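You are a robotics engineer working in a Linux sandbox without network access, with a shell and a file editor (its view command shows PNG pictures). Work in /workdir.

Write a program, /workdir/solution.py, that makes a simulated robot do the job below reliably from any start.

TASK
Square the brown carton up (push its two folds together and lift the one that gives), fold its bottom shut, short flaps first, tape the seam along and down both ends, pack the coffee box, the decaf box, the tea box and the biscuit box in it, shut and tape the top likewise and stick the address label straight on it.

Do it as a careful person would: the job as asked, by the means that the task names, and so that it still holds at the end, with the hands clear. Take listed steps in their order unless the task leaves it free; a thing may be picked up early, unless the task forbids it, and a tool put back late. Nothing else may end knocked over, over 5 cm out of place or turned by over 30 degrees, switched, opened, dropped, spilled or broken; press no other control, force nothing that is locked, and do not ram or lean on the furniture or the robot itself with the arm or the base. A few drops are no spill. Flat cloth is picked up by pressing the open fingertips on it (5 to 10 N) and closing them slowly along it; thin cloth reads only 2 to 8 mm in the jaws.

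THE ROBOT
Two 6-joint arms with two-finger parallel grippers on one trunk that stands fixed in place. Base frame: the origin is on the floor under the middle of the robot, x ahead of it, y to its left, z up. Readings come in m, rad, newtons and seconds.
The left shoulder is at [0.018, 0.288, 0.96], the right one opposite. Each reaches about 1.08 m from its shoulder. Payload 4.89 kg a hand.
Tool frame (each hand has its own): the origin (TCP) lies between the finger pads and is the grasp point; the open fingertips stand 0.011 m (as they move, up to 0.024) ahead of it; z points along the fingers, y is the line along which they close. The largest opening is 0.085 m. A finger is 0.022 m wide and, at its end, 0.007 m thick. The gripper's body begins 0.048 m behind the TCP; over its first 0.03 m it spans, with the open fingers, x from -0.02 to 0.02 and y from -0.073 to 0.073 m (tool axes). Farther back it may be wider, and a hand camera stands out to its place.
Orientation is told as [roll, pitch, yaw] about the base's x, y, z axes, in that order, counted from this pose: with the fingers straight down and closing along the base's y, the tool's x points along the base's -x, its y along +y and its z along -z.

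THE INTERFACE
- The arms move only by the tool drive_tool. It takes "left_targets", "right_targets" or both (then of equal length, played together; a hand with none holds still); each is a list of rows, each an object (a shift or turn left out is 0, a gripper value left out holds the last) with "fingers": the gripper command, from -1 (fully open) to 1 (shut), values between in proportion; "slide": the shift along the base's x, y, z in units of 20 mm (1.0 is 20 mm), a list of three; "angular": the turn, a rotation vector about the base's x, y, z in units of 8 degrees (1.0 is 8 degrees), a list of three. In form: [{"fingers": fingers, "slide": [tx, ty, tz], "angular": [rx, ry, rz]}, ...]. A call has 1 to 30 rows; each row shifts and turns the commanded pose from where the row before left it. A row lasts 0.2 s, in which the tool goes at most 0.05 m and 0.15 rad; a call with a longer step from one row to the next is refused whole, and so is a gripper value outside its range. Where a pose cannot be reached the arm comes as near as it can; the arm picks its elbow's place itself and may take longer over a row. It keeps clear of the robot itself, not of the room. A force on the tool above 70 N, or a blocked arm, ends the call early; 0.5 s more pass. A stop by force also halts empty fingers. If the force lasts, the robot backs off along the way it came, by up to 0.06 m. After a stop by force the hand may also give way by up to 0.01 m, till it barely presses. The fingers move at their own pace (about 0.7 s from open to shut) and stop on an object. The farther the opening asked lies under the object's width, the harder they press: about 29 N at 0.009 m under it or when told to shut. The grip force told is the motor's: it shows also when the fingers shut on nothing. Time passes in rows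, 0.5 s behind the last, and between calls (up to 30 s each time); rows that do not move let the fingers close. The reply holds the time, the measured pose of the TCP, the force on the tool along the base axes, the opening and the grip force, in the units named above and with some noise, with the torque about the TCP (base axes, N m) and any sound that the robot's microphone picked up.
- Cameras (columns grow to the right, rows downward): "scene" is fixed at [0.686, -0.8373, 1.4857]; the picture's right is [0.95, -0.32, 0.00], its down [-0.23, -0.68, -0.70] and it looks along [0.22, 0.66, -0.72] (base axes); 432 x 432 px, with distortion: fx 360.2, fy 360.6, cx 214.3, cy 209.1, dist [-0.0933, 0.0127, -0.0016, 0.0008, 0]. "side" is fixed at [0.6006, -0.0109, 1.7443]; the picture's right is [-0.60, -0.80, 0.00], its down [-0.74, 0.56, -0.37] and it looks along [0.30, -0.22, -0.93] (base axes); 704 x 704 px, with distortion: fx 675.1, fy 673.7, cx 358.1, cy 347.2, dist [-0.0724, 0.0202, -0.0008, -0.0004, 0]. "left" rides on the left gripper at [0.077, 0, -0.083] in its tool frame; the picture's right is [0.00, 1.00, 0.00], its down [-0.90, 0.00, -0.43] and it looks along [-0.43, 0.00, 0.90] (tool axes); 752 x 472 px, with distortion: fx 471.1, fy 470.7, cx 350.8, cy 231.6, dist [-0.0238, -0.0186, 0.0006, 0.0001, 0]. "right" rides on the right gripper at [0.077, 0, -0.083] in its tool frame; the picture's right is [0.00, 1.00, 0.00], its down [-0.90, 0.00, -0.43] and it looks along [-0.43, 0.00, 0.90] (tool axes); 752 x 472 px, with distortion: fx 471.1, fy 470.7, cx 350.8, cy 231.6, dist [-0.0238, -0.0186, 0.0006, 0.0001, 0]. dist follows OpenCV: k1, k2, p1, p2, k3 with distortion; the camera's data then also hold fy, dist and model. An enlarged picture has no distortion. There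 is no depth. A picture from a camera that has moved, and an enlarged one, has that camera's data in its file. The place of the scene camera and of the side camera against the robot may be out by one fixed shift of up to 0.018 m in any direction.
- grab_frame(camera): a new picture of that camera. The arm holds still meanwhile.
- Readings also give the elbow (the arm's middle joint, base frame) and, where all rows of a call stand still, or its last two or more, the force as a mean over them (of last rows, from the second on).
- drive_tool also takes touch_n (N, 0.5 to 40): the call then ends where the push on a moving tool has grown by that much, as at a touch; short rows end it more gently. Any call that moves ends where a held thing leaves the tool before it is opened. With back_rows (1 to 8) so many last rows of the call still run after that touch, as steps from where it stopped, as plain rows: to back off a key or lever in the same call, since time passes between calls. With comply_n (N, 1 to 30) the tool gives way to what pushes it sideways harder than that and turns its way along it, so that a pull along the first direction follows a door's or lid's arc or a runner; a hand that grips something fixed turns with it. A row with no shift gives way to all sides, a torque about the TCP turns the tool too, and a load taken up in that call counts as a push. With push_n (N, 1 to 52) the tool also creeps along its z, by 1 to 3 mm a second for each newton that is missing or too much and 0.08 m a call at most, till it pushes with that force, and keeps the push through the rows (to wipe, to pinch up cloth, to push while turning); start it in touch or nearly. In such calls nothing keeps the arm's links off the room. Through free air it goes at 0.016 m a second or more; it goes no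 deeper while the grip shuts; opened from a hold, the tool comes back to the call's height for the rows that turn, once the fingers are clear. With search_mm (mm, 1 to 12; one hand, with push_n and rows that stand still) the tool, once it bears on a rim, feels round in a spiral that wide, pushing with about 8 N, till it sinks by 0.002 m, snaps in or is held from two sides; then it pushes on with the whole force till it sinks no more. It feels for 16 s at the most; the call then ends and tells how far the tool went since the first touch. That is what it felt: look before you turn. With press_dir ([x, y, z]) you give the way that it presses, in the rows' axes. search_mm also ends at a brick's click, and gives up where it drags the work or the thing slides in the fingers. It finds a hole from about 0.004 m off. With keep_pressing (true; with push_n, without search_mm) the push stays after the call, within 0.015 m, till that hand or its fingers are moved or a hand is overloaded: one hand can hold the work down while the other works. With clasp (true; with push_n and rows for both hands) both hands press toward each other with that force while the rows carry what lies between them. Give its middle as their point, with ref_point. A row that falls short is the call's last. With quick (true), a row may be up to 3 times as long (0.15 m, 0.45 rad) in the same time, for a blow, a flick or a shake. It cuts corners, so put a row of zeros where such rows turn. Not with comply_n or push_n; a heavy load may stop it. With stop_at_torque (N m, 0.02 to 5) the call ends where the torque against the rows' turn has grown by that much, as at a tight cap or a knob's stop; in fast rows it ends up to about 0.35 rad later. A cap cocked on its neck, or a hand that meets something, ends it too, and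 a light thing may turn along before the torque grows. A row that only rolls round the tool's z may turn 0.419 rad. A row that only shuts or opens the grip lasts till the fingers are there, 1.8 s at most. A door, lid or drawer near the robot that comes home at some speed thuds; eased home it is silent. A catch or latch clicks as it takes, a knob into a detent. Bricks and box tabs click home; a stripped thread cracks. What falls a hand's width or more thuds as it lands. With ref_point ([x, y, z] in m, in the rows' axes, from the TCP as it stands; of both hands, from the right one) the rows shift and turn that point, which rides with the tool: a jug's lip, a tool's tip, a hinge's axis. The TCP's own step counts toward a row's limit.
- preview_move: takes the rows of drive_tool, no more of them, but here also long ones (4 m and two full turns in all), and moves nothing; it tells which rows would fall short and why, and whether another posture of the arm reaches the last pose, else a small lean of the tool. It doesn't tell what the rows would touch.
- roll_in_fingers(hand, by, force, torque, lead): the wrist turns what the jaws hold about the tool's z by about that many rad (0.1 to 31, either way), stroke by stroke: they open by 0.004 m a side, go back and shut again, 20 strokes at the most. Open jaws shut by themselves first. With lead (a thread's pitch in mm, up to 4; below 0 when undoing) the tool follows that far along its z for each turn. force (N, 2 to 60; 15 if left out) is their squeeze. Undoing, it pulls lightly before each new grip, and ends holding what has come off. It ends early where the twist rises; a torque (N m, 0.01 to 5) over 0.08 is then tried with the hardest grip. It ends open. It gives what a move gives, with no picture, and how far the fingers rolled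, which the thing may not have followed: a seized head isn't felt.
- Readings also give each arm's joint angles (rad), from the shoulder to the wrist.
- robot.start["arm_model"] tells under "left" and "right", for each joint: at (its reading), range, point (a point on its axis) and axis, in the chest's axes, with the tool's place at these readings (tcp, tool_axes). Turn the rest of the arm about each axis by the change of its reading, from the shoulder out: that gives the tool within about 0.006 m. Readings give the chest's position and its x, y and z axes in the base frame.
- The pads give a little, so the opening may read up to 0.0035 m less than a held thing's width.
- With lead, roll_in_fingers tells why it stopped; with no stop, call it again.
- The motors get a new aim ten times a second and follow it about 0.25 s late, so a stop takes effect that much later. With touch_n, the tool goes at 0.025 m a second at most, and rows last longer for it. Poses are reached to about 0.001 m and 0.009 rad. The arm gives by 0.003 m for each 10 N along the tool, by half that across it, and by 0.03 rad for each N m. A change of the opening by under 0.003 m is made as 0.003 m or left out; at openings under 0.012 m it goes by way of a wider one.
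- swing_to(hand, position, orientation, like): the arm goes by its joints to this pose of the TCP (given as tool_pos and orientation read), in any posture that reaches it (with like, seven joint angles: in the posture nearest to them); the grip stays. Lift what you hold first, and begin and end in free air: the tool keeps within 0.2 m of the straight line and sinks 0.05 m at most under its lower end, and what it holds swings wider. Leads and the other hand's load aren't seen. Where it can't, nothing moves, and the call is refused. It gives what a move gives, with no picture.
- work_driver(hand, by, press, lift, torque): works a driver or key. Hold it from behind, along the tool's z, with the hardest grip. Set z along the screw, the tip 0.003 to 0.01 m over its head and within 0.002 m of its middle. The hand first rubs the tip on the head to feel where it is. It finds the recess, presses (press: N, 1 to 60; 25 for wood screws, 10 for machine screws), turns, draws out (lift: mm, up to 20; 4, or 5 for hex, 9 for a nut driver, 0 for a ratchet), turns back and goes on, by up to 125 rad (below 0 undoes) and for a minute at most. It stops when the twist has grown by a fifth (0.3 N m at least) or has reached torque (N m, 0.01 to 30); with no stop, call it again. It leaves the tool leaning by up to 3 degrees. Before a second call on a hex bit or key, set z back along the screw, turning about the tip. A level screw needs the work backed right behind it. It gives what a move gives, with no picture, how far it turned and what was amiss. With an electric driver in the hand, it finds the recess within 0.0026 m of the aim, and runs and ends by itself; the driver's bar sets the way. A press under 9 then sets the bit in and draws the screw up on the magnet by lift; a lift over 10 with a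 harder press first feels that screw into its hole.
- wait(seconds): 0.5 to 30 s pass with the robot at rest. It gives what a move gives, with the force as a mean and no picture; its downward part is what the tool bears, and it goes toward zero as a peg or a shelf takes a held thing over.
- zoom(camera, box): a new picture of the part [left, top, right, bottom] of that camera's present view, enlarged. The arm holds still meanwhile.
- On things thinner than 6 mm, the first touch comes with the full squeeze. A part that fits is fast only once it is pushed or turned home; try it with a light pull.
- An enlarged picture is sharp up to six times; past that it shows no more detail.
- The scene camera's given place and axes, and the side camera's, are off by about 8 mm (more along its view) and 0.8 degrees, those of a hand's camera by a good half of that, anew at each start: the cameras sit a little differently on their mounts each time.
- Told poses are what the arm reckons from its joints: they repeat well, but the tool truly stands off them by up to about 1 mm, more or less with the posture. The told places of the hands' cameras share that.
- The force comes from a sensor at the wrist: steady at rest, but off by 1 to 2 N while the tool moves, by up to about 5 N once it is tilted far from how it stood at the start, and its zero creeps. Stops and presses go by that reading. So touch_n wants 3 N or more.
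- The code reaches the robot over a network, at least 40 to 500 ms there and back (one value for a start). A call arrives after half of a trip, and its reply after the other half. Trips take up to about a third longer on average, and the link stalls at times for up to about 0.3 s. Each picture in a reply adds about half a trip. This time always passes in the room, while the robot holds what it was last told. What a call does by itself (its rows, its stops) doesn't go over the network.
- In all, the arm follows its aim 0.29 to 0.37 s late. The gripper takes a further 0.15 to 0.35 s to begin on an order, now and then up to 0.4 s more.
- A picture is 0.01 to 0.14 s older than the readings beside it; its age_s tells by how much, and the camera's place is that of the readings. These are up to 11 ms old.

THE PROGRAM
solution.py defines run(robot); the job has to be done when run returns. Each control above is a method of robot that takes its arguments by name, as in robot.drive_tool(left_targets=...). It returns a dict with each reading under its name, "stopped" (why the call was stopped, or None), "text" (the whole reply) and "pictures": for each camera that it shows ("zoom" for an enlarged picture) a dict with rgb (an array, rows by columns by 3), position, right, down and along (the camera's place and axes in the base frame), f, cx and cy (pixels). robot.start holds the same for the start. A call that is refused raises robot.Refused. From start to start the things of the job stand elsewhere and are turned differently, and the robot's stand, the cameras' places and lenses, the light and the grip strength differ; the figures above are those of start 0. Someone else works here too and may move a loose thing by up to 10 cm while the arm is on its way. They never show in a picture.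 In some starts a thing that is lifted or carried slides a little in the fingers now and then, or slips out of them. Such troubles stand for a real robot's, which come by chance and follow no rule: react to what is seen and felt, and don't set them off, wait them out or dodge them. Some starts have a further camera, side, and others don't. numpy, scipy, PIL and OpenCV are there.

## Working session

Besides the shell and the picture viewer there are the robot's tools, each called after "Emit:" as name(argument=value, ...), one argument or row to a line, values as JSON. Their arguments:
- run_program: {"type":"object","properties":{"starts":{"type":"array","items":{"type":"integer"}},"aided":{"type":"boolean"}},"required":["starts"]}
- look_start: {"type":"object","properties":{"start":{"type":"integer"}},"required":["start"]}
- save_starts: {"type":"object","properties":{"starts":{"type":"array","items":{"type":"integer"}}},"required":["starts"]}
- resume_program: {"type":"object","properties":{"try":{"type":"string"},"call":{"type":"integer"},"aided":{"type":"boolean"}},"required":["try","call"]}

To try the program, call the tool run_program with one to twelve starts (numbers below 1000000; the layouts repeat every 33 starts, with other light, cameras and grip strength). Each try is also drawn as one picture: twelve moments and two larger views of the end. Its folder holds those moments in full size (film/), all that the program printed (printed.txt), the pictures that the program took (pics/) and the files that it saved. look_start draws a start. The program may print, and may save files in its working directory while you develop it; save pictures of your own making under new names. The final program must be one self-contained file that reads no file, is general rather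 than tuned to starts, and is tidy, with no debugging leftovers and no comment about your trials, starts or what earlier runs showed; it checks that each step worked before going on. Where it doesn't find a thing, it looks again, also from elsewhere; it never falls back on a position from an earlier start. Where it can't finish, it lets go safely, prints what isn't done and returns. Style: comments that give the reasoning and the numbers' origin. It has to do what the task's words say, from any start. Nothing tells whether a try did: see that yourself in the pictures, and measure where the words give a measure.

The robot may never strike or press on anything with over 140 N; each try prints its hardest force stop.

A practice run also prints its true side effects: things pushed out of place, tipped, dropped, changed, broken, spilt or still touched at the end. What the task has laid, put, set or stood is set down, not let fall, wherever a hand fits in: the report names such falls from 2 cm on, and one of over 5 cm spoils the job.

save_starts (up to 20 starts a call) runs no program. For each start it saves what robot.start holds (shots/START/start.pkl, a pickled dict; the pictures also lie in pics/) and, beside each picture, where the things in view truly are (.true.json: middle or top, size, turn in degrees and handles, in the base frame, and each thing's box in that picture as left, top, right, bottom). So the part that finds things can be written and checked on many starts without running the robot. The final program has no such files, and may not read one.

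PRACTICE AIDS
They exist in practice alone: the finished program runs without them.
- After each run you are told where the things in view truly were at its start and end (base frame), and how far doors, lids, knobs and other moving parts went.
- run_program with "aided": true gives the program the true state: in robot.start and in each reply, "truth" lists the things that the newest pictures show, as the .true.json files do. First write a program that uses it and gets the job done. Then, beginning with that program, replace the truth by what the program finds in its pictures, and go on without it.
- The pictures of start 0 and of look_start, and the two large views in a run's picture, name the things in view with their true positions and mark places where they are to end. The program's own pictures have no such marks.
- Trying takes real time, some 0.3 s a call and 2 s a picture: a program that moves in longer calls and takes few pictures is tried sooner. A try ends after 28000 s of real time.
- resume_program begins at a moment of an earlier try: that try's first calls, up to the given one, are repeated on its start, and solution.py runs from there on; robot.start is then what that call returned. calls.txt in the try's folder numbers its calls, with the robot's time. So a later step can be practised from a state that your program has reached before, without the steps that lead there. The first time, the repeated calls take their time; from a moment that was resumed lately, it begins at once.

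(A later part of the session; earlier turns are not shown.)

Emit:
run_program(
  starts=[214,215,217,218,221,223,225,226,228,199,230,227],
  aided=true,
)

```text
start 214: the program ran to its end; ended at 997 s after 359 calls; force stops 0; side effects: none; picture: runs/059_start214/film.png
truly, at the start (base frame, m): brown carton middle [0.746, -0.196, 0.742], turned -99.0 degrees; coffee box middle [0.632, 0.109, 0.761], turned -110.0 degrees; brown carton inside top [0.702, -0.188, 0.818], turned -99.0 degrees; decaf box middle [0.643, 0.306, 0.761], turned -108.0 degrees; tea box middle [0.75, 0.053, 0.76], turned 34.0 degrees; biscuit box middle [0.781, 0.265, 0.759], turned -97.0 degrees; address label middle [0.895, 0.098, 0.815], turned -117.0 degrees; brown carton back bottom flap middle [0.634, -0.329, 0.751], turned to 0.0 degrees (shut 90.0, open 0.0); brown carton front bottom flap middle [0.659, -0.181, 0.742], turned to 0.0 degrees (shut 90.0, open 0.0); brown carton left bottom flap middle [0.668, -0.147, 0.748], turned to 0.0 degrees (shut 90.0, open 0.0); brown carton back wall middle [0.722, -0.344, 0.751], turned to 178.0 degrees (shut 90.0, open 0.0); brown carton left wall middle [0.752, -0.161, 0.748], turned to 2.0 degrees (shut 90.0, open 0.0); brown carton back top flap middle [0.81, -0.358, 0.751], turned to 0.0 degrees (shut 90.0, open 0.0); brown carton front top flap middle [0.834, -0.21, 0.742], turned to 0.0 degrees (shut 90.0, open 0.0); brown carton left top flap middle [0.836, -0.175, 0.748], turned to 0.0 degrees (shut 90.0, open 0.0); label feeder middle [0.897, 0.096, 0.777], turned -117.0 degrees
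truly, at the end (base frame, m): brown carton middle [0.701, -0.171, 0.793], turned -71.0 degrees; coffee box middle [0.61, -0.153, 0.768], turned -70.0 degrees; decaf box middle [0.644, -0.246, 0.768], turned 109.0 degrees; tea box middle [0.612, -0.153, 0.809], turned 110.0 degrees; biscuit box middle [0.644, -0.246, 0.808], turned 109.0 degrees; address label middle [0.596, -0.215, 0.845], turned -160.0 degrees; brown carton right top flap middle [0.652, -0.267, 0.839], turned to 89.8 degrees (shut 90.0, open 0.0); brown carton back top flap middle [0.592, -0.211, 0.843], turned to 90.1 degrees (shut 90.0, open 0.0); brown carton back wall middle [0.556, -0.224, 0.792], turned to 90.9 degrees (shut 90.0, open 0.0); brown carton right wall middle [0.665, -0.303, 0.792], turned to 89.1 degrees (shut 90.0, open 0.0); brown carton front top flap middle [0.665, -0.184, 0.843], turned to 90.1 degrees (shut 90.0, open 0.0); brown carton left top flap middle [0.605, -0.128, 0.839], turned to 89.8 degrees (shut 90.0, open 0.0)
truly, parts that move: brown carton back bottom flap turns from 90 (shut) to 0 (open) degrees: 0 at the start, -0.5 to 90.3 on the way, 90 at the end; brown carton front bottom flap turns from 90 (shut) to 0 (open) degrees: 0 at the start, -0.1 to 90.3 on the way, 89.9 at the end; brown carton left bottom flap turns from 90 (shut) to 0 (open) degrees: 0 at the start, 0 to 125.8 on the way, 89.7 at the end; brown carton back wall turns from 90 (shut) to 0 (open) degrees: 178 at the start, 82.3 to 178 on the way, 90.9 at the end; brown carton left wall turns from 90 (shut) to 0 (open) degrees: 2 at the start, 2 to 97.7 on the way, 89.1 at the end; brown carton back top flap turns from 90 (shut) to 0 (open) degrees: 0 at the start, -0.1 to 90.3 on the way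, 90.1 at the end; brown carton front top flap turns from 90 (shut) to 0 (open) degrees: 0 at the start, -0.2 to 90.3 on the way, 90.1 at the end; brown carton left top flap turns from 90 (shut) to 0 (open) degrees: 0 at the start, 0 to 90 on the way, 89.8 at the end
All steps are done.

start 215: the program ran to its end; ended at 1157 s after 373 calls; force stops 0; side effects: none; picture: runs/059_start215/film.png
truly, at the start (base frame, m): brown carton middle [0.78, -0.151, 0.742], turned -103.0 degrees; coffee box middle [0.737, 0.061, 0.761], turned -173.0 degrees; brown carton inside top [0.737, -0.141, 0.818], turned -103.0 degrees; decaf box middle [0.755, 0.196, 0.761], turned -64.0 degrees; tea box middle [0.831, 0.324, 0.76], turned -58.0 degrees; biscuit box middle [0.944, 0.309, 0.759], turned 1.0 degrees; address label middle [0.919, 0.127, 0.815], turned -77.0 degrees; brown carton back bottom flap middle [0.659, -0.277, 0.751], turned to 0.0 degrees (shut 90.0, open 0.0); brown carton front bottom flap middle [0.694, -0.131, 0.742], turned to 0.0 degrees (shut 90.0, open 0.0); brown carton left bottom flap middle [0.706, -0.097, 0.748], turned to 0.0 degrees (shut 90.0, open 0.0); brown carton back wall middle [0.745, -0.297, 0.751], turned to 178.0 degrees (shut 90.0, open 0.0); brown carton left wall middle [0.788, -0.117, 0.748], turned to 2.0 degrees (shut 90.0, open 0.0); brown carton back top flap middle [0.832, -0.318, 0.751], turned to 0.0 degrees (shut 90.0, open 0.0); brown carton front top flap middle [0.866, -0.172, 0.742], turned to 0.0 degrees (shut 90.0, open 0.0); brown carton left top flap middle [0.871, -0.137, 0.748], turned to 0.0 degrees (shut 90.0, open 0.0)
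truly, at the end (base frame, m): brown carton middle [0.799, -0.099, 0.793], turned -70.0 degrees; coffee box middle [0.708, -0.08, 0.768], turned -70.0 degrees; brown carton inside top [0.727, -0.125, 0.748], turned -70.0 degrees; decaf box middle [0.744, -0.174, 0.768], turned -70.0 degrees; tea box middle [0.709, -0.08, 0.809], turned 110.0 degrees; biscuit box middle [0.744, -0.172, 0.808], turned -70.0 degrees; address label middle [0.692, -0.14, 0.845], turned -160.0 degrees
truly, parts that move: brown carton back bottom flap turns from 90 (shut) to 0 (open) degrees: 0 at the start, -0.3 to 90.3 on the way, 89.9 at the end; brown carton front bottom flap turns from 90 (shut) to 0 (open) degrees: 0 at the start, 0 to 90.3 on the way, 89.9 at the end; brown carton left bottom flap turns from 90 (shut) to 0 (open) degrees: 0 at the start, 0 to 128.1 on the way, 89.7 at the end; brown carton back wall turns from 90 (shut) to 0 (open) degrees: 178 at the start, 62.8 to 178 on the way, 90.9 at the end; brown carton left wall turns from 90 (shut) to 0 (open) degrees: 2 at the start, 2 to 117.2 on the way, 89.1 at the end; brown carton back top flap turns from 90 (shut) to 0 (open) degrees: 0 at the start, 0 to 90.3 on the way, 90.1 at the end; brown carton front top flap turns from 90 (shut) to 0 (open) degrees: 0 at the start, -0.2 to 90.3 on the way, 90.1 at the end; brown carton left top flap turns from 90 (shut) to 0 (open) degrees: 0 at the start, 0 to 90 on the way, 89.8 at the end
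Could not shut and tape the top: the right hand has lost what it carried.
All steps are done.

start 217: the program ran to its end; ended at 1036 s after 361 calls; force stops 0; side effects: none; picture: runs/059_start217/film.png
truly, at the start (base frame, m): brown carton middle [0.853, -0.135, 0.742], turned -96.0 degrees; coffee box middle [0.708, 0.053, 0.761], turned 48.0 degrees; brown carton inside top [0.809, -0.13, 0.818], turned -96.0 degrees; decaf box middle [0.701, 0.218, 0.761], turned 43.0 degrees; tea box middle [0.839, 0.112, 0.76], turned -22.0 degrees; biscuit box middle [0.862, 0.248, 0.759], turned -136.0 degrees; address label middle [0.986, 0.12, 0.815], turned -87.0 degrees; brown carton back bottom flap middle [0.749, -0.274, 0.751], turned to 0.0 degrees (shut 90.0, open 0.0); brown carton right bottom flap middle [0.749, -0.31, 0.744], turned to -0.0 degrees (shut 90.0, open 0.0); brown carton front bottom flap middle [0.765, -0.125, 0.742], turned to 0.0 degrees (shut 90.0, open 0.0); brown carton back wall middle [0.837, -0.284, 0.751], turned to 178.0 degrees (shut 90.0, open 0.0); brown carton left bottom flap middle [0.773, -0.091, 0.748], turned to 0.0 degrees (shut 90.0, open 0.0)
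truly, at the end (base frame, m): brown carton middle [0.8, -0.098, 0.793], turned -70.0 degrees; coffee box middle [0.709, -0.078, 0.768], turned 109.0 degrees; brown carton inside top [0.728, -0.124, 0.748], turned -70.0 degrees; decaf box middle [0.743, -0.175, 0.768], turned -70.0 degrees; tea box middle [0.709, -0.08, 0.809], turned 109.0 degrees; biscuit box middle [0.744, -0.175, 0.808], turned 110.0 degrees; address label middle [0.695, -0.142, 0.845], turned -161.0 degrees
truly, parts that move: brown carton back bottom flap turns from 90 (shut) to 0 (open) degrees: 0 at the start, -0.4 to 90.3 on the way, 90 at the end; brown carton right bottom flap turns from 90 (shut) to 0 (open) degrees: -0 at the start, -0 to 125.6 on the way, 89.7 at the end; brown carton front bottom flap turns from 90 (shut) to 0 (open) degrees: 0 at the start, 0 to 90.3 on the way, 90 at the end; brown carton back wall turns from 90 (shut) to 0 (open) degrees: 178 at the start, 82.1 to 178 on the way, 90.8 at the end; brown carton left bottom flap turns from 90 (shut) to 0 (open) degrees: 0 at the start, 0 to 126.7 on the way, 89.7 at the end; brown carton left wall turns from 90 (shut) to 0 (open) degrees: 2 at the start, 2 to 97.9 on the way, 89.2 at the end; brown carton back top flap turns from 90 (shut) to 0 (open) degrees: 0 at the start, 0 to 90.3 on the way, 90.1 at the end; brown carton right wall turns from 90 (shut) to 0 (open) degrees: 2 at the start, 2 to 89.4 on the way, 89.2 at the end
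All steps are done.

start 218: the program ran to its end; ended at 981 s after 359 calls; force stops 0; side effects: none; picture: runs/059_start218/film.png
truly, at the start (base frame, m): brown carton middle [0.792, -0.11, 0.742], turned -90.0 degrees; coffee box middle [0.765, 0.074, 0.761], turned 126.0 degrees; brown carton inside top [0.747, -0.11, 0.818], turned -90.0 degrees; decaf box middle [0.638, 0.266, 0.761], turned -108.0 degrees; tea box middle [0.778, 0.191, 0.76], turned -151.0 degrees; biscuit box middle [0.893, 0.245, 0.759], turned 40.0 degrees; address label middle [0.933, 0.12, 0.815], turned -90.0 degrees; brown carton back bottom flap middle [0.704, -0.26, 0.751], turned to 0.0 degrees (shut 90.0, open 0.0); brown carton right bottom flap middle [0.708, -0.295, 0.744], turned to -0.0 degrees (shut 90.0, open 0.0); brown carton front bottom flap middle [0.703, -0.11, 0.742], turned to 0.0 degrees (shut 90.0, open 0.0); brown carton left bottom flap middle [0.707, -0.075, 0.748], turned to 0.0 degrees (shut 90.0, open 0.0); brown carton back wall middle [0.793, -0.26, 0.751], turned to 178.0 degrees (shut 90.0, open 0.0); brown carton right wall middle [0.793, -0.295, 0.744], turned to 2.0 degrees (shut 90.0, open 0.0); brown carton left wall middle [0.792, -0.075, 0.748], turned to 2.0 degrees (shut 90.0, open 0.0); brown carton back top flap middle [0.882, -0.259, 0.751], turned to 0.0 degrees (shut 90.0, open 0.0); brown carton right top flap middle [0.878, -0.294, 0.744], turned to -0.0 degrees (shut 90.0, open 0.0)
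truly, at the end (base frame, m): brown carton middle [0.753, -0.1, 0.792], turned -71.0 degrees; coffee box middle [0.663, -0.084, 0.768], turned -70.0 degrees; brown carton inside top [0.68, -0.125, 0.748], turned -71.0 degrees; decaf box middle [0.695, -0.177, 0.768], turned 109.0 degrees; tea box middle [0.665, -0.086, 0.809], turned -70.0 degrees; biscuit box middle [0.696, -0.176, 0.808], turned 109.0 degrees; address label middle [0.646, -0.141, 0.845], turned -161.0 degrees; brown carton right top flap middle [0.704, -0.196, 0.839], turned to 89.8 degrees (shut 90.0, open 0.0); brown carton back top flap middle [0.644, -0.14, 0.843], turned to 90.1 degrees (shut 90.0, open 0.0)
truly, parts that move: brown carton back bottom flap turns from 90 (shut) to 0 (open) degrees: 0 at the start, -0.4 to 90.3 on the way, 90 at the end; brown carton right bottom flap turns from 90 (shut) to 0 (open) degrees: -0 at the start, -0 to 127.2 on the way, 89.7 at the end; brown carton front bottom flap turns from 90 (shut) to 0 (open) degrees: 0 at the start, 0 to 90.3 on the way, 90 at the end; brown carton left bottom flap turns from 90 (shut) to 0 (open) degrees: 0 at the start, 0 to 125.8 on the way, 89.7 at the end; brown carton back wall turns from 90 (shut) to 0 (open) degrees: 178 at the start, 82 to 178 on the way, 90.9 at the end; brown carton right wall turns from 90 (shut) to 0 (open) degrees: 2 at the start, 2 to 98 on the way, 89.1 at the end; brown carton left wall turns from 90 (shut) to 0 (open) degrees: 2 at the start, 2 to 98 on the way, 89.1 at the end; brown carton back top flap turns from 90 (shut) to 0 (open) degrees: 0 at the start, 0 to 90.3 on the way, 90.1 at the end
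All steps are done.

start 221: the program ran to its end; ended at 1059 s after 386 calls; force stops 0; side effects: none; picture: runs/059_start221/film.png
truly, at the start (base frame, m): brown carton middle [0.77, -0.205, 0.742], turned -90.0 degrees; coffee box middle [0.665, -0.005, 0.761], turned -86.0 degrees; brown carton inside top [0.725, -0.205, 0.818], turned -90.0 degrees; decaf box middle [0.692, 0.114, 0.761], turned 28.0 degrees; tea box middle [0.784, -0.03, 0.76], turned -175.0 degrees; biscuit box middle [0.82, 0.146, 0.759], turned 52.0 degrees; address label middle [0.933, 0.02, 0.815], turned -90.0 degrees; brown carton back bottom flap middle [0.681, -0.355, 0.751], turned to 0.0 degrees (shut 90.0, open 0.0); brown carton front bottom flap middle [0.681, -0.205, 0.742], turned to 0.0 degrees (shut 90.0, open 0.0); brown carton back wall middle [0.77, -0.355, 0.751], turned to 178.0 degrees (shut 90.0, open 0.0); brown carton left bottom flap middle [0.685, -0.17, 0.748], turned to 0.0 degrees (shut 90.0, open 0.0); brown carton right wall middle [0.77, -0.39, 0.744], turned to 2.0 degrees (shut 90.0, open 0.0); brown carton left wall middle [0.77, -0.17, 0.748], turned to 2.0 degrees (shut 90.0, open 0.0); brown carton back top flap middle [0.859, -0.355, 0.751], turned to 0.0 degrees (shut 90.0, open 0.0); brown carton right top flap middle [0.855, -0.39, 0.744], turned to -0.0 degrees (shut 90.0, open 0.0); brown carton front top flap middle [0.859, -0.205, 0.742], turned to 0.0 degrees (shut 90.0, open 0.0)
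truly, at the end (base frame, m): brown carton middle [0.751, -0.15, 0.792], turned -71.0 degrees; coffee box middle [0.66, -0.127, 0.768], turned 108.0 degrees; brown carton inside top [0.678, -0.175, 0.748], turned -71.0 degrees; decaf box middle [0.692, -0.223, 0.768], turned -71.0 degrees; tea box middle [0.66, -0.13, 0.809], turned -71.0 degrees; biscuit box middle [0.692, -0.222, 0.808], turned 108.0 degrees; address label middle [0.645, -0.191, 0.845], turned -162.0 degrees; brown carton back top flap middle [0.642, -0.189, 0.843], turned to 90.1 degrees (shut 90.0, open 0.0); brown carton right top flap middle [0.701, -0.246, 0.839], turned to 89.8 degrees (shut 90.0, open 0.0); brown carton back wall middle [0.606, -0.201, 0.792], turned to 91.0 degrees (shut 90.0, open 0.0); brown carton right wall middle [0.714, -0.282, 0.792], turned to 89.0 degrees (shut 90.0, open 0.0)
truly, parts that move: brown carton back bottom flap turns from 90 (shut) to 0 (open) degrees: 0 at the start, -0.5 to 90.3 on the way, 90 at the end; brown carton front bottom flap turns from 90 (shut) to 0 (open) degrees: 0 at the start, -0.1 to 90.3 on the way, 90 at the end; brown carton back wall turns from 90 (shut) to 0 (open) degrees: 178 at the start, 75.4 to 178 on the way, 91 at the end; brown carton left bottom flap turns from 90 (shut) to 0 (open) degrees: 0 at the start, 0 to 126.9 on the way, 89.7 at the end; brown carton right wall turns from 90 (shut) to 0 (open) degrees: 2 at the start, 2 to 104.6 on the way, 89 at the end; brown carton left wall turns from 90 (shut) to 0 (open) degrees: 2 at the start, 2 to 104.6 on the way, 89 at the end; brown carton back top flap turns from 90 (shut) to 0 (open) degrees: 0 at the start, 0 to 90.3 on the way, 90.1 at the end; brown carton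 right top flap turns from 90 (shut) to 0 (open) degrees: -0 at the start, -0 to 90 on the way, 89.8 at the end
All steps are done.

start 223: the program ran to its end; ended at 1141 s after 393 calls; force stops 0; side effects: none; picture: runs/059_start223/film.png
truly, at the start (base frame, m): brown carton middle [0.746, -0.197, 0.742], turned -85.0 degrees; coffee box middle [0.64, 0.007, 0.761], turned -83.0 degrees; brown carton inside top [0.702, -0.201, 0.818], turned -85.0 degrees; decaf box middle [0.644, 0.165, 0.761], turned 28.0 degrees; tea box middle [0.804, 0.045, 0.76], turned 138.0 degrees; biscuit box middle [0.822, 0.189, 0.759], turned -38.0 degrees; address label middle [0.926, 0.067, 0.815], turned -89.0 degrees; brown carton left bottom flap middle [0.658, -0.169, 0.748], turned to 0.0 degrees (shut 90.0, open 0.0); brown carton front bottom flap middle [0.657, -0.204, 0.742], turned to 0.0 degrees (shut 90.0, open 0.0); brown carton back bottom flap middle [0.67, -0.354, 0.751], turned to 0.0 degrees (shut 90.0, open 0.0); brown carton left wall middle [0.743, -0.162, 0.748], turned to 2.0 degrees (shut 90.0, open 0.0); brown carton right bottom flap middle [0.676, -0.388, 0.744], turned to -0.0 degrees (shut 90.0, open 0.0); brown carton back wall middle [0.758, -0.346, 0.751], turned to 178.0 degrees (shut 90.0, open 0.0); brown carton right wall middle [0.761, -0.382, 0.744], turned to 2.0 degrees (shut 90.0, open 0.0); brown carton left top flap middle [0.828, -0.155, 0.748], turned to 0.0 degrees (shut 90.0, open 0.0); brown carton front top flap middle [0.834, -0.19, 0.742], turned to 0.0 degrees (shut 90.0, open 0.0)
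truly, at the end (base frame, m): brown carton middle [0.751, -0.145, 0.792], turned -70.0 degrees; coffee box middle [0.66, -0.127, 0.768], turned 110.0 degrees; brown carton inside top [0.679, -0.171, 0.748], turned -70.0 degrees; decaf box middle [0.694, -0.218, 0.768], turned -70.0 degrees; tea box middle [0.661, -0.127, 0.809], turned -70.0 degrees; biscuit box middle [0.694, -0.218, 0.808], turned -70.0 degrees; address label middle [0.644, -0.186, 0.845], turned -160.0 degrees; brown carton back top flap middle [0.644, -0.187, 0.843], turned to 90.1 degrees (shut 90.0, open 0.0); brown carton right top flap middle [0.705, -0.242, 0.839], turned to 89.8 degrees (shut 90.0, open 0.0); brown carton back wall middle [0.608, -0.2, 0.792], turned to 90.9 degrees (shut 90.0, open 0.0)
truly, parts that move: brown carton left bottom flap turns from 90 (shut) to 0 (open) degrees: 0 at the start, 0 to 128.3 on the way, 89.7 at the end; brown carton front bottom flap turns from 90 (shut) to 0 (open) degrees: 0 at the start, 0 to 90.3 on the way, 90 at the end; brown carton back bottom flap turns from 90 (shut) to 0 (open) degrees: 0 at the start, -0.4 to 90.3 on the way, 90 at the end; brown carton left wall turns from 90 (shut) to 0 (open) degrees: 2 at the start, 2 to 97.1 on the way, 89.1 at the end; brown carton right bottom flap turns from 90 (shut) to 0 (open) degrees: -0 at the start, -0 to 125.3 on the way, 89.7 at the end; brown carton back wall turns from 90 (shut) to 0 (open) degrees: 178 at the start, 82.9 to 178 on the way, 90.9 at the end; brown carton right wall turns from 90 (shut) to 0 (open) degrees: 2 at the start, 2 to 97.1 on the way, 89.1 at the end; brown carton left top flap turns from 90 (shut) to 0 (open) degrees: 0 at the start, 0 to 90 on the way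, 89.8 at the end
Could not square the carton: the left hand has lost what it carried.
All steps are done.

start 225: the program ran to its end; ended at 1099 s after 379 calls; force stops 0; side effects: none; picture: runs/059_start225/film.png
truly, at the start (base frame, m): brown carton middle [0.728, -0.142, 0.742], turned -78.0 degrees; coffee box middle [0.676, 0.096, 0.761], turned -75.0 degrees; brown carton inside top [0.684, -0.151, 0.818], turned -78.0 degrees; decaf box middle [0.608, 0.236, 0.761], turned -109.0 degrees; tea box middle [0.788, 0.196, 0.76], turned -33.0 degrees; biscuit box middle [0.683, 0.328, 0.759], turned 179.0 degrees; address label middle [0.928, 0.121, 0.815], turned -88.0 degrees; brown carton left bottom flap middle [0.638, -0.125, 0.748], turned to 0.0 degrees (shut 90.0, open 0.0); brown carton front bottom flap middle [0.641, -0.16, 0.742], turned to 0.0 degrees (shut 90.0, open 0.0); brown carton back bottom flap middle [0.671, -0.307, 0.751], turned to 0.0 degrees (shut 90.0, open 0.0); brown carton left wall middle [0.721, -0.108, 0.748], turned to 2.0 degrees (shut 90.0, open 0.0); brown carton back wall middle [0.758, -0.289, 0.751], turned to 178.0 degrees (shut 90.0, open 0.0); brown carton left top flap middle [0.804, -0.091, 0.748], turned to 0.0 degrees (shut 90.0, open 0.0); brown carton front top flap middle [0.815, -0.124, 0.742], turned to 0.0 degrees (shut 90.0, open 0.0); brown carton back top flap middle [0.845, -0.271, 0.751], turned to 0.0 degrees (shut 90.0, open 0.0); red tape gun middle [0.751, -0.485, 0.769], turned 17.0 degrees
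truly, at the end (base frame, m): brown carton middle [0.705, -0.079, 0.793], turned -72.0 degrees; coffee box middle [0.616, -0.057, 0.768], turned 108.0 degrees; brown carton inside top [0.632, -0.103, 0.748], turned -72.0 degrees; decaf box middle [0.647, -0.152, 0.768], turned 109.0 degrees; tea box middle [0.616, -0.059, 0.809], turned 108.0 degrees; biscuit box middle [0.647, -0.153, 0.808], turned 109.0 degrees; address label middle [0.596, -0.118, 0.845], turned -161.0 degrees; brown carton right top flap middle [0.655, -0.175, 0.839], turned to 89.8 degrees (shut 90.0, open 0.0); brown carton back top flap middle [0.596, -0.118, 0.843], turned to 90.1 degrees (shut 90.0, open 0.0)
truly, parts that move: brown carton left bottom flap turns from 90 (shut) to 0 (open) degrees: 0 at the start, 0 to 126.8 on the way, 89.7 at the end; brown carton front bottom flap turns from 90 (shut) to 0 (open) degrees: 0 at the start, 0 to 90.3 on the way, 90 at the end; brown carton back bottom flap turns from 90 (shut) to 0 (open) degrees: 0 at the start, -0.4 to 90.3 on the way, 90 at the end; brown carton left wall turns from 90 (shut) to 0 (open) degrees: 2 at the start, 2 to 113.2 on the way, 89.1 at the end; brown carton back wall turns from 90 (shut) to 0 (open) degrees: 178 at the start, 66.8 to 178 on the way, 90.9 at the end; brown carton left top flap turns from 90 (shut) to 0 (open) degrees: 0 at the start, 0 to 90 on the way, 89.8 at the end; brown carton front top flap turns from 90 (shut) to 0 (open) degrees: 0 at the start, -0.4 to 90.3 on the way, 90.1 at the end; brown carton back top flap turns from 90 (shut) to 0 (open) degrees: 0 at the start, 0 to 90.3 on the way, 90.1 at the end
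All steps are done.

start 226: the program ran to its end; ended at 1039 s after 359 calls; force stops 0; side effects: none; picture: runs/059_start226/film.png
truly, at the start (base frame, m): brown carton middle [0.75, -0.149, 0.742], turned -90.0 degrees; coffee box middle [0.704, 0.285, 0.761], turned -4.0 degrees; brown carton inside top [0.706, -0.149, 0.818], turned -90.0 degrees; decaf box middle [0.734, 0.062, 0.761], turned 85.0 degrees; tea box middle [0.9, 0.183, 0.76], turned -107.0 degrees; biscuit box middle [0.815, 0.165, 0.759], turned 103.0 degrees; address label middle [0.966, 0.036, 0.815], turned -73.0 degrees; brown carton back bottom flap middle [0.661, -0.298, 0.751], turned to 0.0 degrees (shut 90.0, open 0.0); brown carton right bottom flap middle [0.664, -0.333, 0.744], turned to -0.0 degrees (shut 90.0, open 0.0); brown carton back wall middle [0.75, -0.299, 0.751], turned to 178.0 degrees (shut 90.0, open 0.0); brown carton front bottom flap middle [0.661, -0.148, 0.742], turned to 0.0 degrees (shut 90.0, open 0.0); brown carton right wall middle [0.749, -0.334, 0.744], turned to 2.0 degrees (shut 90.0, open 0.0); brown carton left bottom flap middle [0.666, -0.113, 0.748], turned to 0.0 degrees (shut 90.0, open 0.0); brown carton left wall middle [0.75, -0.114, 0.748], turned to 2.0 degrees (shut 90.0, open 0.0); brown carton back top flap middle [0.838, -0.299, 0.751], turned to 0.0 degrees (shut 90.0, open 0.0); brown carton right top flap middle [0.834, -0.334, 0.744], turned to -0.0 degrees (shut 90.0, open 0.0)
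truly, at the end (base frame, m): brown carton middle [0.753, -0.114, 0.793], turned -70.0 degrees; coffee box middle [0.663, -0.094, 0.768], turned 110.0 degrees; brown carton inside top [0.681, -0.14, 0.748], turned -70.0 degrees; decaf box middle [0.697, -0.189, 0.768], turned -69.0 degrees; tea box middle [0.664, -0.096, 0.809], turned -70.0 degrees; biscuit box middle [0.697, -0.189, 0.808], turned 110.0 degrees; address label middle [0.65, -0.159, 0.845], turned -160.0 degrees; brown carton back top flap middle [0.646, -0.156, 0.843], turned to 90.1 degrees (shut 90.0, open 0.0); brown carton right top flap middle [0.706, -0.211, 0.839], turned to 89.8 degrees (shut 90.0, open 0.0)
truly, parts that move: brown carton back bottom flap turns from 90 (shut) to 0 (open) degrees: 0 at the start, -0.6 to 90.3 on the way, 90 at the end; brown carton right bottom flap turns from 90 (shut) to 0 (open) degrees: -0 at the start, -0 to 125.1 on the way, 89.7 at the end; brown carton back wall turns from 90 (shut) to 0 (open) degrees: 178 at the start, 67.4 to 178 on the way, 91 at the end; brown carton front bottom flap turns from 90 (shut) to 0 (open) degrees: 0 at the start, -0.1 to 90.3 on the way, 90 at the end; brown carton right wall turns from 90 (shut) to 0 (open) degrees: 2 at the start, 2 to 112.6 on the way, 89 at the end; brown carton left bottom flap turns from 90 (shut) to 0 (open) degrees: 0 at the start, 0 to 128.4 on the way, 89.7 at the end; brown carton left wall turns from 90 (shut) to 0 (open) degrees: 2 at the start, 2 to 112.6 on the way, 89 at the end; brown carton back top flap turns from 90 (shut) to 0 (open) degrees: 0 at the start, 0 to 90.3 on the way, 90.1 at the end
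All steps are done.

start 228: the program ran to its end; ended at 1087 s after 379 calls; force stops 0; side effects: none; picture: runs/059_start228/film.png
truly, at the start (base frame, m): brown carton middle [0.747, -0.149, 0.742], turned -93.0 degrees; coffee box middle [0.591, 0.032, 0.761], turned -3.0 degrees; brown carton inside top [0.702, -0.147, 0.818], turned -93.0 degrees; decaf box middle [0.634, 0.266, 0.761], turned -28.0 degrees; tea box middle [0.714, 0.084, 0.76], turned -52.0 degrees; biscuit box middle [0.754, 0.231, 0.759], turned -113.0 degrees; address label middle [0.89, 0.166, 0.815], turned -76.0 degrees; brown carton back bottom flap middle [0.651, -0.294, 0.751], turned to 0.0 degrees (shut 90.0, open 0.0); brown carton front bottom flap middle [0.658, -0.145, 0.742], turned to 0.0 degrees (shut 90.0, open 0.0); brown carton left bottom flap middle [0.664, -0.11, 0.748], turned to 0.0 degrees (shut 90.0, open 0.0); brown carton back wall middle [0.74, -0.299, 0.751], turned to 178.0 degrees (shut 90.0, open 0.0); brown carton left wall middle [0.749, -0.114, 0.748], turned to 2.0 degrees (shut 90.0, open 0.0); brown carton back top flap middle [0.828, -0.303, 0.751], turned to 0.0 degrees (shut 90.0, open 0.0); brown carton front top flap middle [0.836, -0.153, 0.742], turned to 0.0 degrees (shut 90.0, open 0.0); brown carton left top flap middle [0.833, -0.118, 0.748], turned to 0.0 degrees (shut 90.0, open 0.0); red tape gun middle [0.716, -0.528, 0.769], turned 7.0 degrees
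truly, at the end (base frame, m): brown carton middle [0.703, -0.105, 0.792], turned -72.0 degrees; coffee box middle [0.615, -0.086, 0.768], turned 108.0 degrees; brown carton inside top [0.63, -0.129, 0.748], turned -72.0 degrees; decaf box middle [0.645, -0.179, 0.768], turned -71.0 degrees; tea box middle [0.616, -0.087, 0.809], turned 108.0 degrees; biscuit box middle [0.646, -0.178, 0.808], turned -72.0 degrees; address label middle [0.593, -0.146, 0.845], turned -162.0 degrees; brown carton right top flap middle [0.653, -0.2, 0.839], turned to 89.8 degrees (shut 90.0, open 0.0); brown carton back top flap middle [0.594, -0.143, 0.843], turned to 90.1 degrees (shut 90.0, open 0.0); brown carton right wall middle [0.665, -0.236, 0.792], turned to 89.0 degrees (shut 90.0, open 0.0)
truly, parts that move: brown carton back bottom flap turns from 90 (shut) to 0 (open) degrees: 0 at the start, -0.5 to 90.3 on the way, 90 at the end; brown carton front bottom flap turns from 90 (shut) to 0 (open) degrees: 0 at the start, 0 to 90.3 on the way, 90 at the end; brown carton left bottom flap turns from 90 (shut) to 0 (open) degrees: 0 at the start, 0 to 125.6 on the way, 89.7 at the end; brown carton back wall turns from 90 (shut) to 0 (open) degrees: 178 at the start, 82.5 to 178 on the way, 91 at the end; brown carton left wall turns from 90 (shut) to 0 (open) degrees: 2 at the start, 2 to 97.5 on the way, 89 at the end; brown carton back top flap turns from 90 (shut) to 0 (open) degrees: 0 at the start, 0 to 90.3 on the way, 90.1 at the end; brown carton front top flap turns from 90 (shut) to 0 (open) degrees: 0 at the start, -0.2 to 90.3 on the way, 90.1 at the end; brown carton left top flap turns from 90 (shut) to 0 (open) degrees: 0 at the start, 0 to 90 on the way,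 89.8 at the end
All steps are done.

start 199: the program ran to its end; ended at 1038 s after 367 calls; force stops 0; side effects: none; picture: runs/059_start199/film.png
truly, at the start (base frame, m): brown carton middle [0.706, -0.086, 0.742], turned -94.0 degrees; coffee box middle [0.554, 0.192, 0.761], turned -170.0 degrees; brown carton inside top [0.662, -0.083, 0.818], turned -94.0 degrees; decaf box middle [0.641, 0.32, 0.761], turned 138.0 degrees; tea box middle [0.65, 0.103, 0.76], turned -99.0 degrees; biscuit box middle [0.775, 0.206, 0.759], turned -93.0 degrees; address label middle [0.893, 0.075, 0.815], turned -101.0 degrees; brown carton back wall middle [0.695, -0.236, 0.751], turned to 178.0 degrees (shut 90.0, open 0.0); brown carton back bottom flap middle [0.606, -0.229, 0.751], turned to 0.0 degrees (shut 90.0, open 0.0); brown carton right wall middle [0.692, -0.271, 0.744], turned to 2.0 degrees (shut 90.0, open 0.0); brown carton right bottom flap middle [0.607, -0.264, 0.744], turned to -0.0 degrees (shut 90.0, open 0.0); brown carton back top flap middle [0.783, -0.243, 0.751], turned to 0.0 degrees (shut 90.0, open 0.0); brown carton right top flap middle [0.777, -0.277, 0.744], turned to -0.0 degrees (shut 90.0, open 0.0); red tape gun middle [0.675, -0.492, 0.769], turned 2.0 degrees; brown carton front bottom flap middle [0.618, -0.079, 0.742], turned to 0.0 degrees (shut 90.0, open 0.0); brown carton left wall middle [0.709, -0.051, 0.748], turned to 2.0 degrees (shut 90.0, open 0.0)
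truly, at the end (base frame, m): brown carton middle [0.652, -0.08, 0.793], turned -71.0 degrees; coffee box middle [0.562, -0.061, 0.768], turned -70.0 degrees; brown carton inside top [0.579, -0.105, 0.748], turned -71.0 degrees; decaf box middle [0.597, -0.156, 0.768], turned 111.0 degrees; tea box middle [0.563, -0.062, 0.809], turned -70.0 degrees; biscuit box middle [0.597, -0.156, 0.808], turned -70.0 degrees; address label middle [0.546, -0.124, 0.845], turned -160.0 degrees; brown carton right top flap middle [0.604, -0.176, 0.839], turned to 89.8 degrees (shut 90.0, open 0.0); brown carton back top flap middle [0.543, -0.12, 0.843], turned to 90.1 degrees (shut 90.0, open 0.0); brown carton right wall middle [0.617, -0.212, 0.792], turned to 89.1 degrees (shut 90.0, open 0.0); red tape gun middle [0.677, -0.493, 0.769], turned 2.0 degrees
truly, parts that move: brown carton back wall turns from 90 (shut) to 0 (open) degrees: 178 at the start, 56 to 178 on the way, 90.9 at the end; brown carton back bottom flap turns from 90 (shut) to 0 (open) degrees: 0 at the start, 0 to 90.3 on the way, 89.9 at the end; brown carton right wall turns from 90 (shut) to 0 (open) degrees: 2 at the start, 2 to 124 on the way, 89.1 at the end; brown carton right bottom flap turns from 90 (shut) to 0 (open) degrees: -0 at the start, -0 to 127.8 on the way, 89.7 at the end; brown carton back top flap turns from 90 (shut) to 0 (open) degrees: 0 at the start, 0 to 90.3 on the way, 90.1 at the end; brown carton right top flap turns from 90 (shut) to 0 (open) degrees: -0 at the start, -0 to 90 on the way, 89.8 at the end; brown carton front bottom flap turns from 90 (shut) to 0 (open) degrees: 0 at the start, -0.1 to 90.3 on the way, 89.9 at the end; brown carton left wall turns from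 90 (shut) to 0 (open) degrees: 2 at the start, 2 to 124 on the way, 89.1 at the end
All steps are done.

start 230: the program ran to its end; ended at 1069 s after 390 calls; force stops 0; side effects: none; picture: runs/059_start230/film.png
truly, at the start (base frame, m): brown carton middle [0.724, -0.234, 0.742], turned -79.0 degrees; coffee box middle [0.917, 0.078, 0.761], turned -87.0 degrees; brown carton inside top [0.68, -0.243, 0.818], turned -79.0 degrees; decaf box middle [0.731, 0.104, 0.761], turned 114.0 degrees; tea box middle [0.904, -0.082, 0.76], turned 56.0 degrees; biscuit box middle [0.732, -0.044, 0.759], turned 60.0 degrees; address label middle [1.036, -0.045, 0.815], turned -111.0 degrees; brown carton back bottom flap middle [0.666, -0.399, 0.751], turned to 0.0 degrees (shut 90.0, open 0.0); brown carton front bottom flap middle [0.636, -0.252, 0.742], turned to 0.0 degrees (shut 90.0, open 0.0); brown carton left bottom flap middle [0.633, -0.217, 0.748], turned to 0.0 degrees (shut 90.0, open 0.0); brown carton back wall middle [0.753, -0.381, 0.751], turned to 178.0 degrees (shut 90.0, open 0.0); brown carton left wall middle [0.717, -0.2, 0.748], turned to 2.0 degrees (shut 90.0, open 0.0); brown carton back top flap middle [0.84, -0.364, 0.751], turned to 0.0 degrees (shut 90.0, open 0.0)
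truly, at the end (base frame, m): brown carton middle [0.803, -0.099, 0.793], turned -71.0 degrees; coffee box middle [0.711, -0.076, 0.768], turned 109.0 degrees; brown carton inside top [0.73, -0.124, 0.748], turned -71.0 degrees; decaf box middle [0.745, -0.174, 0.768], turned 109.0 degrees; tea box middle [0.713, -0.077, 0.809], turned 109.0 degrees; biscuit box middle [0.746, -0.17, 0.808], turned -71.0 degrees; address label middle [0.699, -0.141, 0.845], turned -161.0 degrees
truly, parts that move: brown carton back bottom flap turns from 90 (shut) to 0 (open) degrees: 0 at the start, -0.7 to 90.3 on the way, 90 at the end; brown carton front bottom flap turns from 90 (shut) to 0 (open) degrees: 0 at the start, -0.1 to 90.3 on the way, 89.9 at the end; brown carton left bottom flap turns from 90 (shut) to 0 (open) degrees: 0 at the start, 0 to 126.8 on the way, 89.7 at the end; brown carton back wall turns from 90 (shut) to 0 (open) degrees: 178 at the start, 82.5 to 178 on the way, 90.9 at the end; brown carton left wall turns from 90 (shut) to 0 (open) degrees: 2 at the start, 2 to 97.5 on the way, 89.1 at the end; brown carton back top flap turns from 90 (shut) to 0 (open) degrees: 0 at the start, 0 to 90.3 on the way, 90.1 at the end; brown carton left top flap turns from 90 (shut) to 0 (open) degrees: 0 at the start, 0 to 90 on the way, 89.8 at the end; brown carton front top flap turns from 90 (shut) to 0 (open) degrees: 0 at the start, -0.5 to 90.3 on the way, 90.1 at the end
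All steps are done.

start 227: the program ran to its end; ended at 1327 s after 443 calls; force stops 0; side effects: none; picture: runs/059_start227/film.png
truly, at the start (base frame, m): brown carton middle [0.841, -0.305, 0.742], turned -94.0 degrees; coffee box middle [0.86, 0.052, 0.761], turned -15.0 degrees; brown carton inside top [0.797, -0.302, 0.818], turned -94.0 degrees; decaf box middle [0.75, 0.17, 0.761], turned -130.0 degrees; tea box middle [0.874, -0.061, 0.76], turned -58.0 degrees; biscuit box middle [0.763, -0.086, 0.759], turned -59.0 degrees; address label middle [1.04, 0.055, 0.815], turned -69.0 degrees; brown carton front bottom flap middle [0.753, -0.299, 0.742], turned to 0.0 degrees (shut 90.0, open 0.0); brown carton left bottom flap middle [0.759, -0.264, 0.748], turned to 0.0 degrees (shut 90.0, open 0.0); brown carton back bottom flap middle [0.742, -0.449, 0.751], turned to 0.0 degrees (shut 90.0, open 0.0); brown carton left wall middle [0.844, -0.27, 0.748], turned to 2.0 degrees (shut 90.0, open 0.0); brown carton back wall middle [0.831, -0.455, 0.751], turned to 178.0 degrees (shut 90.0, open 0.0); brown carton left top flap middle [0.928, -0.276, 0.748], turned to 0.0 degrees (shut 90.0, open 0.0); brown carton front top flap middle [0.93, -0.311, 0.742], turned to 0.0 degrees (shut 90.0, open 0.0); brown carton back top flap middle [0.92, -0.461, 0.751], turned to 0.0 degrees (shut 90.0, open 0.0)
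truly, at the end (base frame, m): brown carton middle [0.844, -0.15, 0.793], turned -71.0 degrees; coffee box middle [0.754, -0.127, 0.768], turned 109.0 degrees; brown carton inside top [0.771, -0.175, 0.748], turned -71.0 degrees; decaf box middle [0.786, -0.228, 0.768], turned 108.0 degrees; tea box middle [0.75, -0.123, 0.809], turned 108.0 degrees; biscuit box middle [0.788, -0.225, 0.808], turned -72.0 degrees; address label middle [0.737, -0.189, 0.845], turned -161.0 degrees
truly, parts that move: brown carton front bottom flap turns from 90 (shut) to 0 (open) degrees: 0 at the start, 0 to 90.4 on the way, 89.9 at the end; brown carton left bottom flap turns from 90 (shut) to 0 (open) degrees: 0 at the start, 0 to 122.6 on the way, 89.7 at the end; brown carton back bottom flap turns from 90 (shut) to 0 (open) degrees: 0 at the start, 0 to 90.3 on the way, 89.9 at the end; brown carton left wall turns from 90 (shut) to 0 (open) degrees: 2 at the start, 2 to 97.5 on the way, 89 at the end; brown carton back wall turns from 90 (shut) to 0 (open) degrees: 178 at the start, 82.5 to 178 on the way, 91 at the end; brown carton left top flap turns from 90 (shut) to 0 (open) degrees: 0 at the start, 0 to 90 on the way, 89.7 at the end; brown carton front top flap turns from 90 (shut) to 0 (open) degrees: 0 at the start, -0.4 to 90.3 on the way, 90 at the end; brown carton back top flap turns from 90 (shut) to 0 (open) degrees: 0 at the start, 0 to 90.3 on the way, 90 at the end
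All steps are done.
```

```bash
cd /workdir; for d in runs/059_*; do echo "## $(basename $d): $(grep -E '^!!!|   taped|gun_grasp|   label' $d/log.txt | sed -E 's/taped True .*/T/; s/gun_grasp True \(array\(//; s/\), .*//; s/   label.*true//' | tr -s ' ' | tr '\n' ' ' | cut -c1-420)"; done; n=$(grep -n "taped False" runs/059_start227/log.txt | head -1 | cut -d: -f1); sed -n "$((n-52)),$((n+1))p" runs/059_start227/log.txt | cut -c1-190
```

```text
## 059_start199:  [2.875, 1.875, 0. ]  T  [2., 1., 1.]  T  ('[-0 -10 138]', 0.0)  ('[-0 -1 105]', 0.0) !!! All steps are done.  
## 059_start214:  [1.625, 0.625, 1.875]  T  [0.125, 0.75 , 1.875]  T  ('[0 -9 138]', -0.5)  ('[1 0 105]', 0.5) !!! All steps are done.  
## 059_start215:  [ 0.375, 1.25 , -0.5 ]  T  [0.75 , 0.875, 0.25 ] !!! Could not shut and tape the top: the right hand has lost what it carried. <lambda>:1946>seal:1838>put_gun_back:1717>travel:988>follow:313>_send:414  T  ('[-1 -7 138]', 0.2)  ('[-1 2 105]', -0.8) !!! All steps are done.  
## 059_start217:  [0.625, 1.75 , 0.125]  T  [0.875, 1.375, 0.25 ]  T  ('[-2 -10 138]', 0.2)  ('[-0 -1 105]', -0.8) !!! All steps are done.  
## 059_start218:  [-0.5 , -0.25, 0.25]  T  [0.25, 0. , 0.25]  T  ('[1 -7 138]', -0.5)  ('[0 3 105]', -0.5) !!! All steps are done.  
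## 059_start221:  [ 3. , -0.125, 0. ]  T  [ 3.5 , 1.125, -0.25 ]  T  ('[0 -9 138]', 0.0)  ('[1 0 105]', -1.0) !!! All steps are done.  
## 059_start223: !!! Could not square the carton: the left hand has lost what it carried. square:1460>bring_flat:1369>clear:1292>move_box:1254>park_box:1259>travel:988>follow:313>_send:414  [ 0. , -0.625, 0. ]  T  [ 6.5 , -0.375, -0.125]  T  ('[1 -6 138]', -0.8)  ('[-0 3 105]', -0.8) !!! All steps are done.  
## 059_start225:  [2. , 0.875, 0.25 ]  T  [2.375, 0.5 , 0.25 ]  T  ('[-0 -7 138]', 0.5)  ('[1 2 105]', 0.5) !!! All steps are done.  
## 059_start226:  [2.125, 0.875, 0.375]  T  [2.75, 1.5 , 0. ]  T  ('[-0 -11 138]', -0.9)  ('[1 -2 105]', 0.1) !!! All steps are done.  
## 059_start227:  [-11. , -2.125, 10.125]  T  [-7.375, 0.5 , 0.5 ]  T  ('[-3 -6 139]', -0.1)  ('[1 2 105]', -0.1) !!! All steps are done.  
## 059_start228:  [ 2.75 , 0.375, -0.25 ]  T  [ 3.25 , 3.25 , -0.125]  T  ('[1 -9 138]', -0.4)  ('[-1 0 105]', -0.4) !!! All steps are done.  
## 059_start230:  [-0.5 , 2.5 , 1.75]  T  [-1.375, 2.375, 2.5 ]  T  ('[-3 -12 138]', 0.2)  ('[1 -4 105]', 0.2) !!! All steps are done.  sed: invalid option -- '5'
Usage: sed [OPTION]... {script-only-if-no-other-script} [input-file]...

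  -n, --quiet, --silent
                 suppress automatic printing of pattern space
      --debug
                 annotate program execution
  -e script, --expression=script
                 add the script to the commands to be executed
  -f script-file, --file=script-file
                 add the contents of script-file to the commands to be executed
  --follow-symlinks
                 follow symlinks when processing in place
  -i[SUFFIX], --in-place[=SUFFIX]
                 edit files in place (makes backup if SUFFIX supplied)
  -l N, --line-length=N
                 specify the desired line-wrap length for the 'l' command
  --posix
                 disable all GNU extensions.
  -E, -r, --regexp-extended
                 use extended regular expressions in the script
                 (for portability use POSIX -E).
  -s, --separate
                 consider files as separate rather than as a single,
                 continuous long stream.
      --sandbox
                 operate in sandbox mode (disable e/r/w commands).
  -u, --unbuffered
                 load minimal amounts of data from the input files and flush
                 the output buffers more often
  -z, --null-data
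                 separate lines by NUL characters
      --help     display this help and exit
      --version  output version information and exit

If no -e, --expression, -f, or --file option is given, then the first
non-option argument is taken as the sed script to interpret.  All
remaining arguments are names of input files; if no input files are
specified, then the standard input is read.

GNU sed home page: <https://www.gnu.org/software/sed/>.
General help using GNU software: <https://www.gnu.org/gethelp/>.
```

```bash
cd /workdir && ls && wc -l src/* final_v7.py && ls runs | tail -30
```

```text
__pycache__
dev
final_v7.py
m.png
m2.png
m_scene.png
m_side.png
m_top.png
pics
runs
shots
solution.py
src
src_v1
src_v2
src_v3
src_v4
src_v5
src_v6
src_v7
start0
   169 src/a_geometry.py
   298 src/b_arms.py
   417 src/c_eyes.py
  1117 src/d_job.py
  1996 final_v7.py
  3997 total
057_start123
057_start125
057_start128
057_start130
057_start131
057_start99
058_start200
058_start201
058_start202
058_start203
058_start205
058_start207
058_start208
058_start209
058_start210
058_start211
058_start212
058_start214
059_start199
059_start214
059_start215
059_start217
059_start218
059_start221
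059_start223
059_start225
059_start226
059_start227
059_start228
059_start230
```

```bash
cd /workdir && ls runs/059_start227 && wc runs/059_start227/log.txt runs/059_start227/printed.txt; cat dev/sum
```

```text
calls.txt
film
film.png
log.txt
pics
printed.txt
solution.py
state_0.pkl
state_1.pkl
state_2.pkl
state_3.pkl
state_4.pkl
state_5.pkl
state_6.pkl
state_7.pkl
truths.pkl
  547  6831 44093 runs/059_start227/log.txt
    1     4    20 runs/059_start227/printed.txt
  548  6835 44113 total
#!/bin/bash
# short account of the last N runs
for d in $(ls -d /workdir/runs/*/ | tail -${1:-1}); do echo "## $(basename $d)"; grep -E "^!!!|finished|taped|  label |Error|Traceback|thud|force limit|stopped in row.*(blocked|force on the tool is|above)" $d/log.txt | sed -E 's/ [LR]\[[^>]*>>/ >>/' | cut -c1-${W:-170} | head -${H:-25}; done
```

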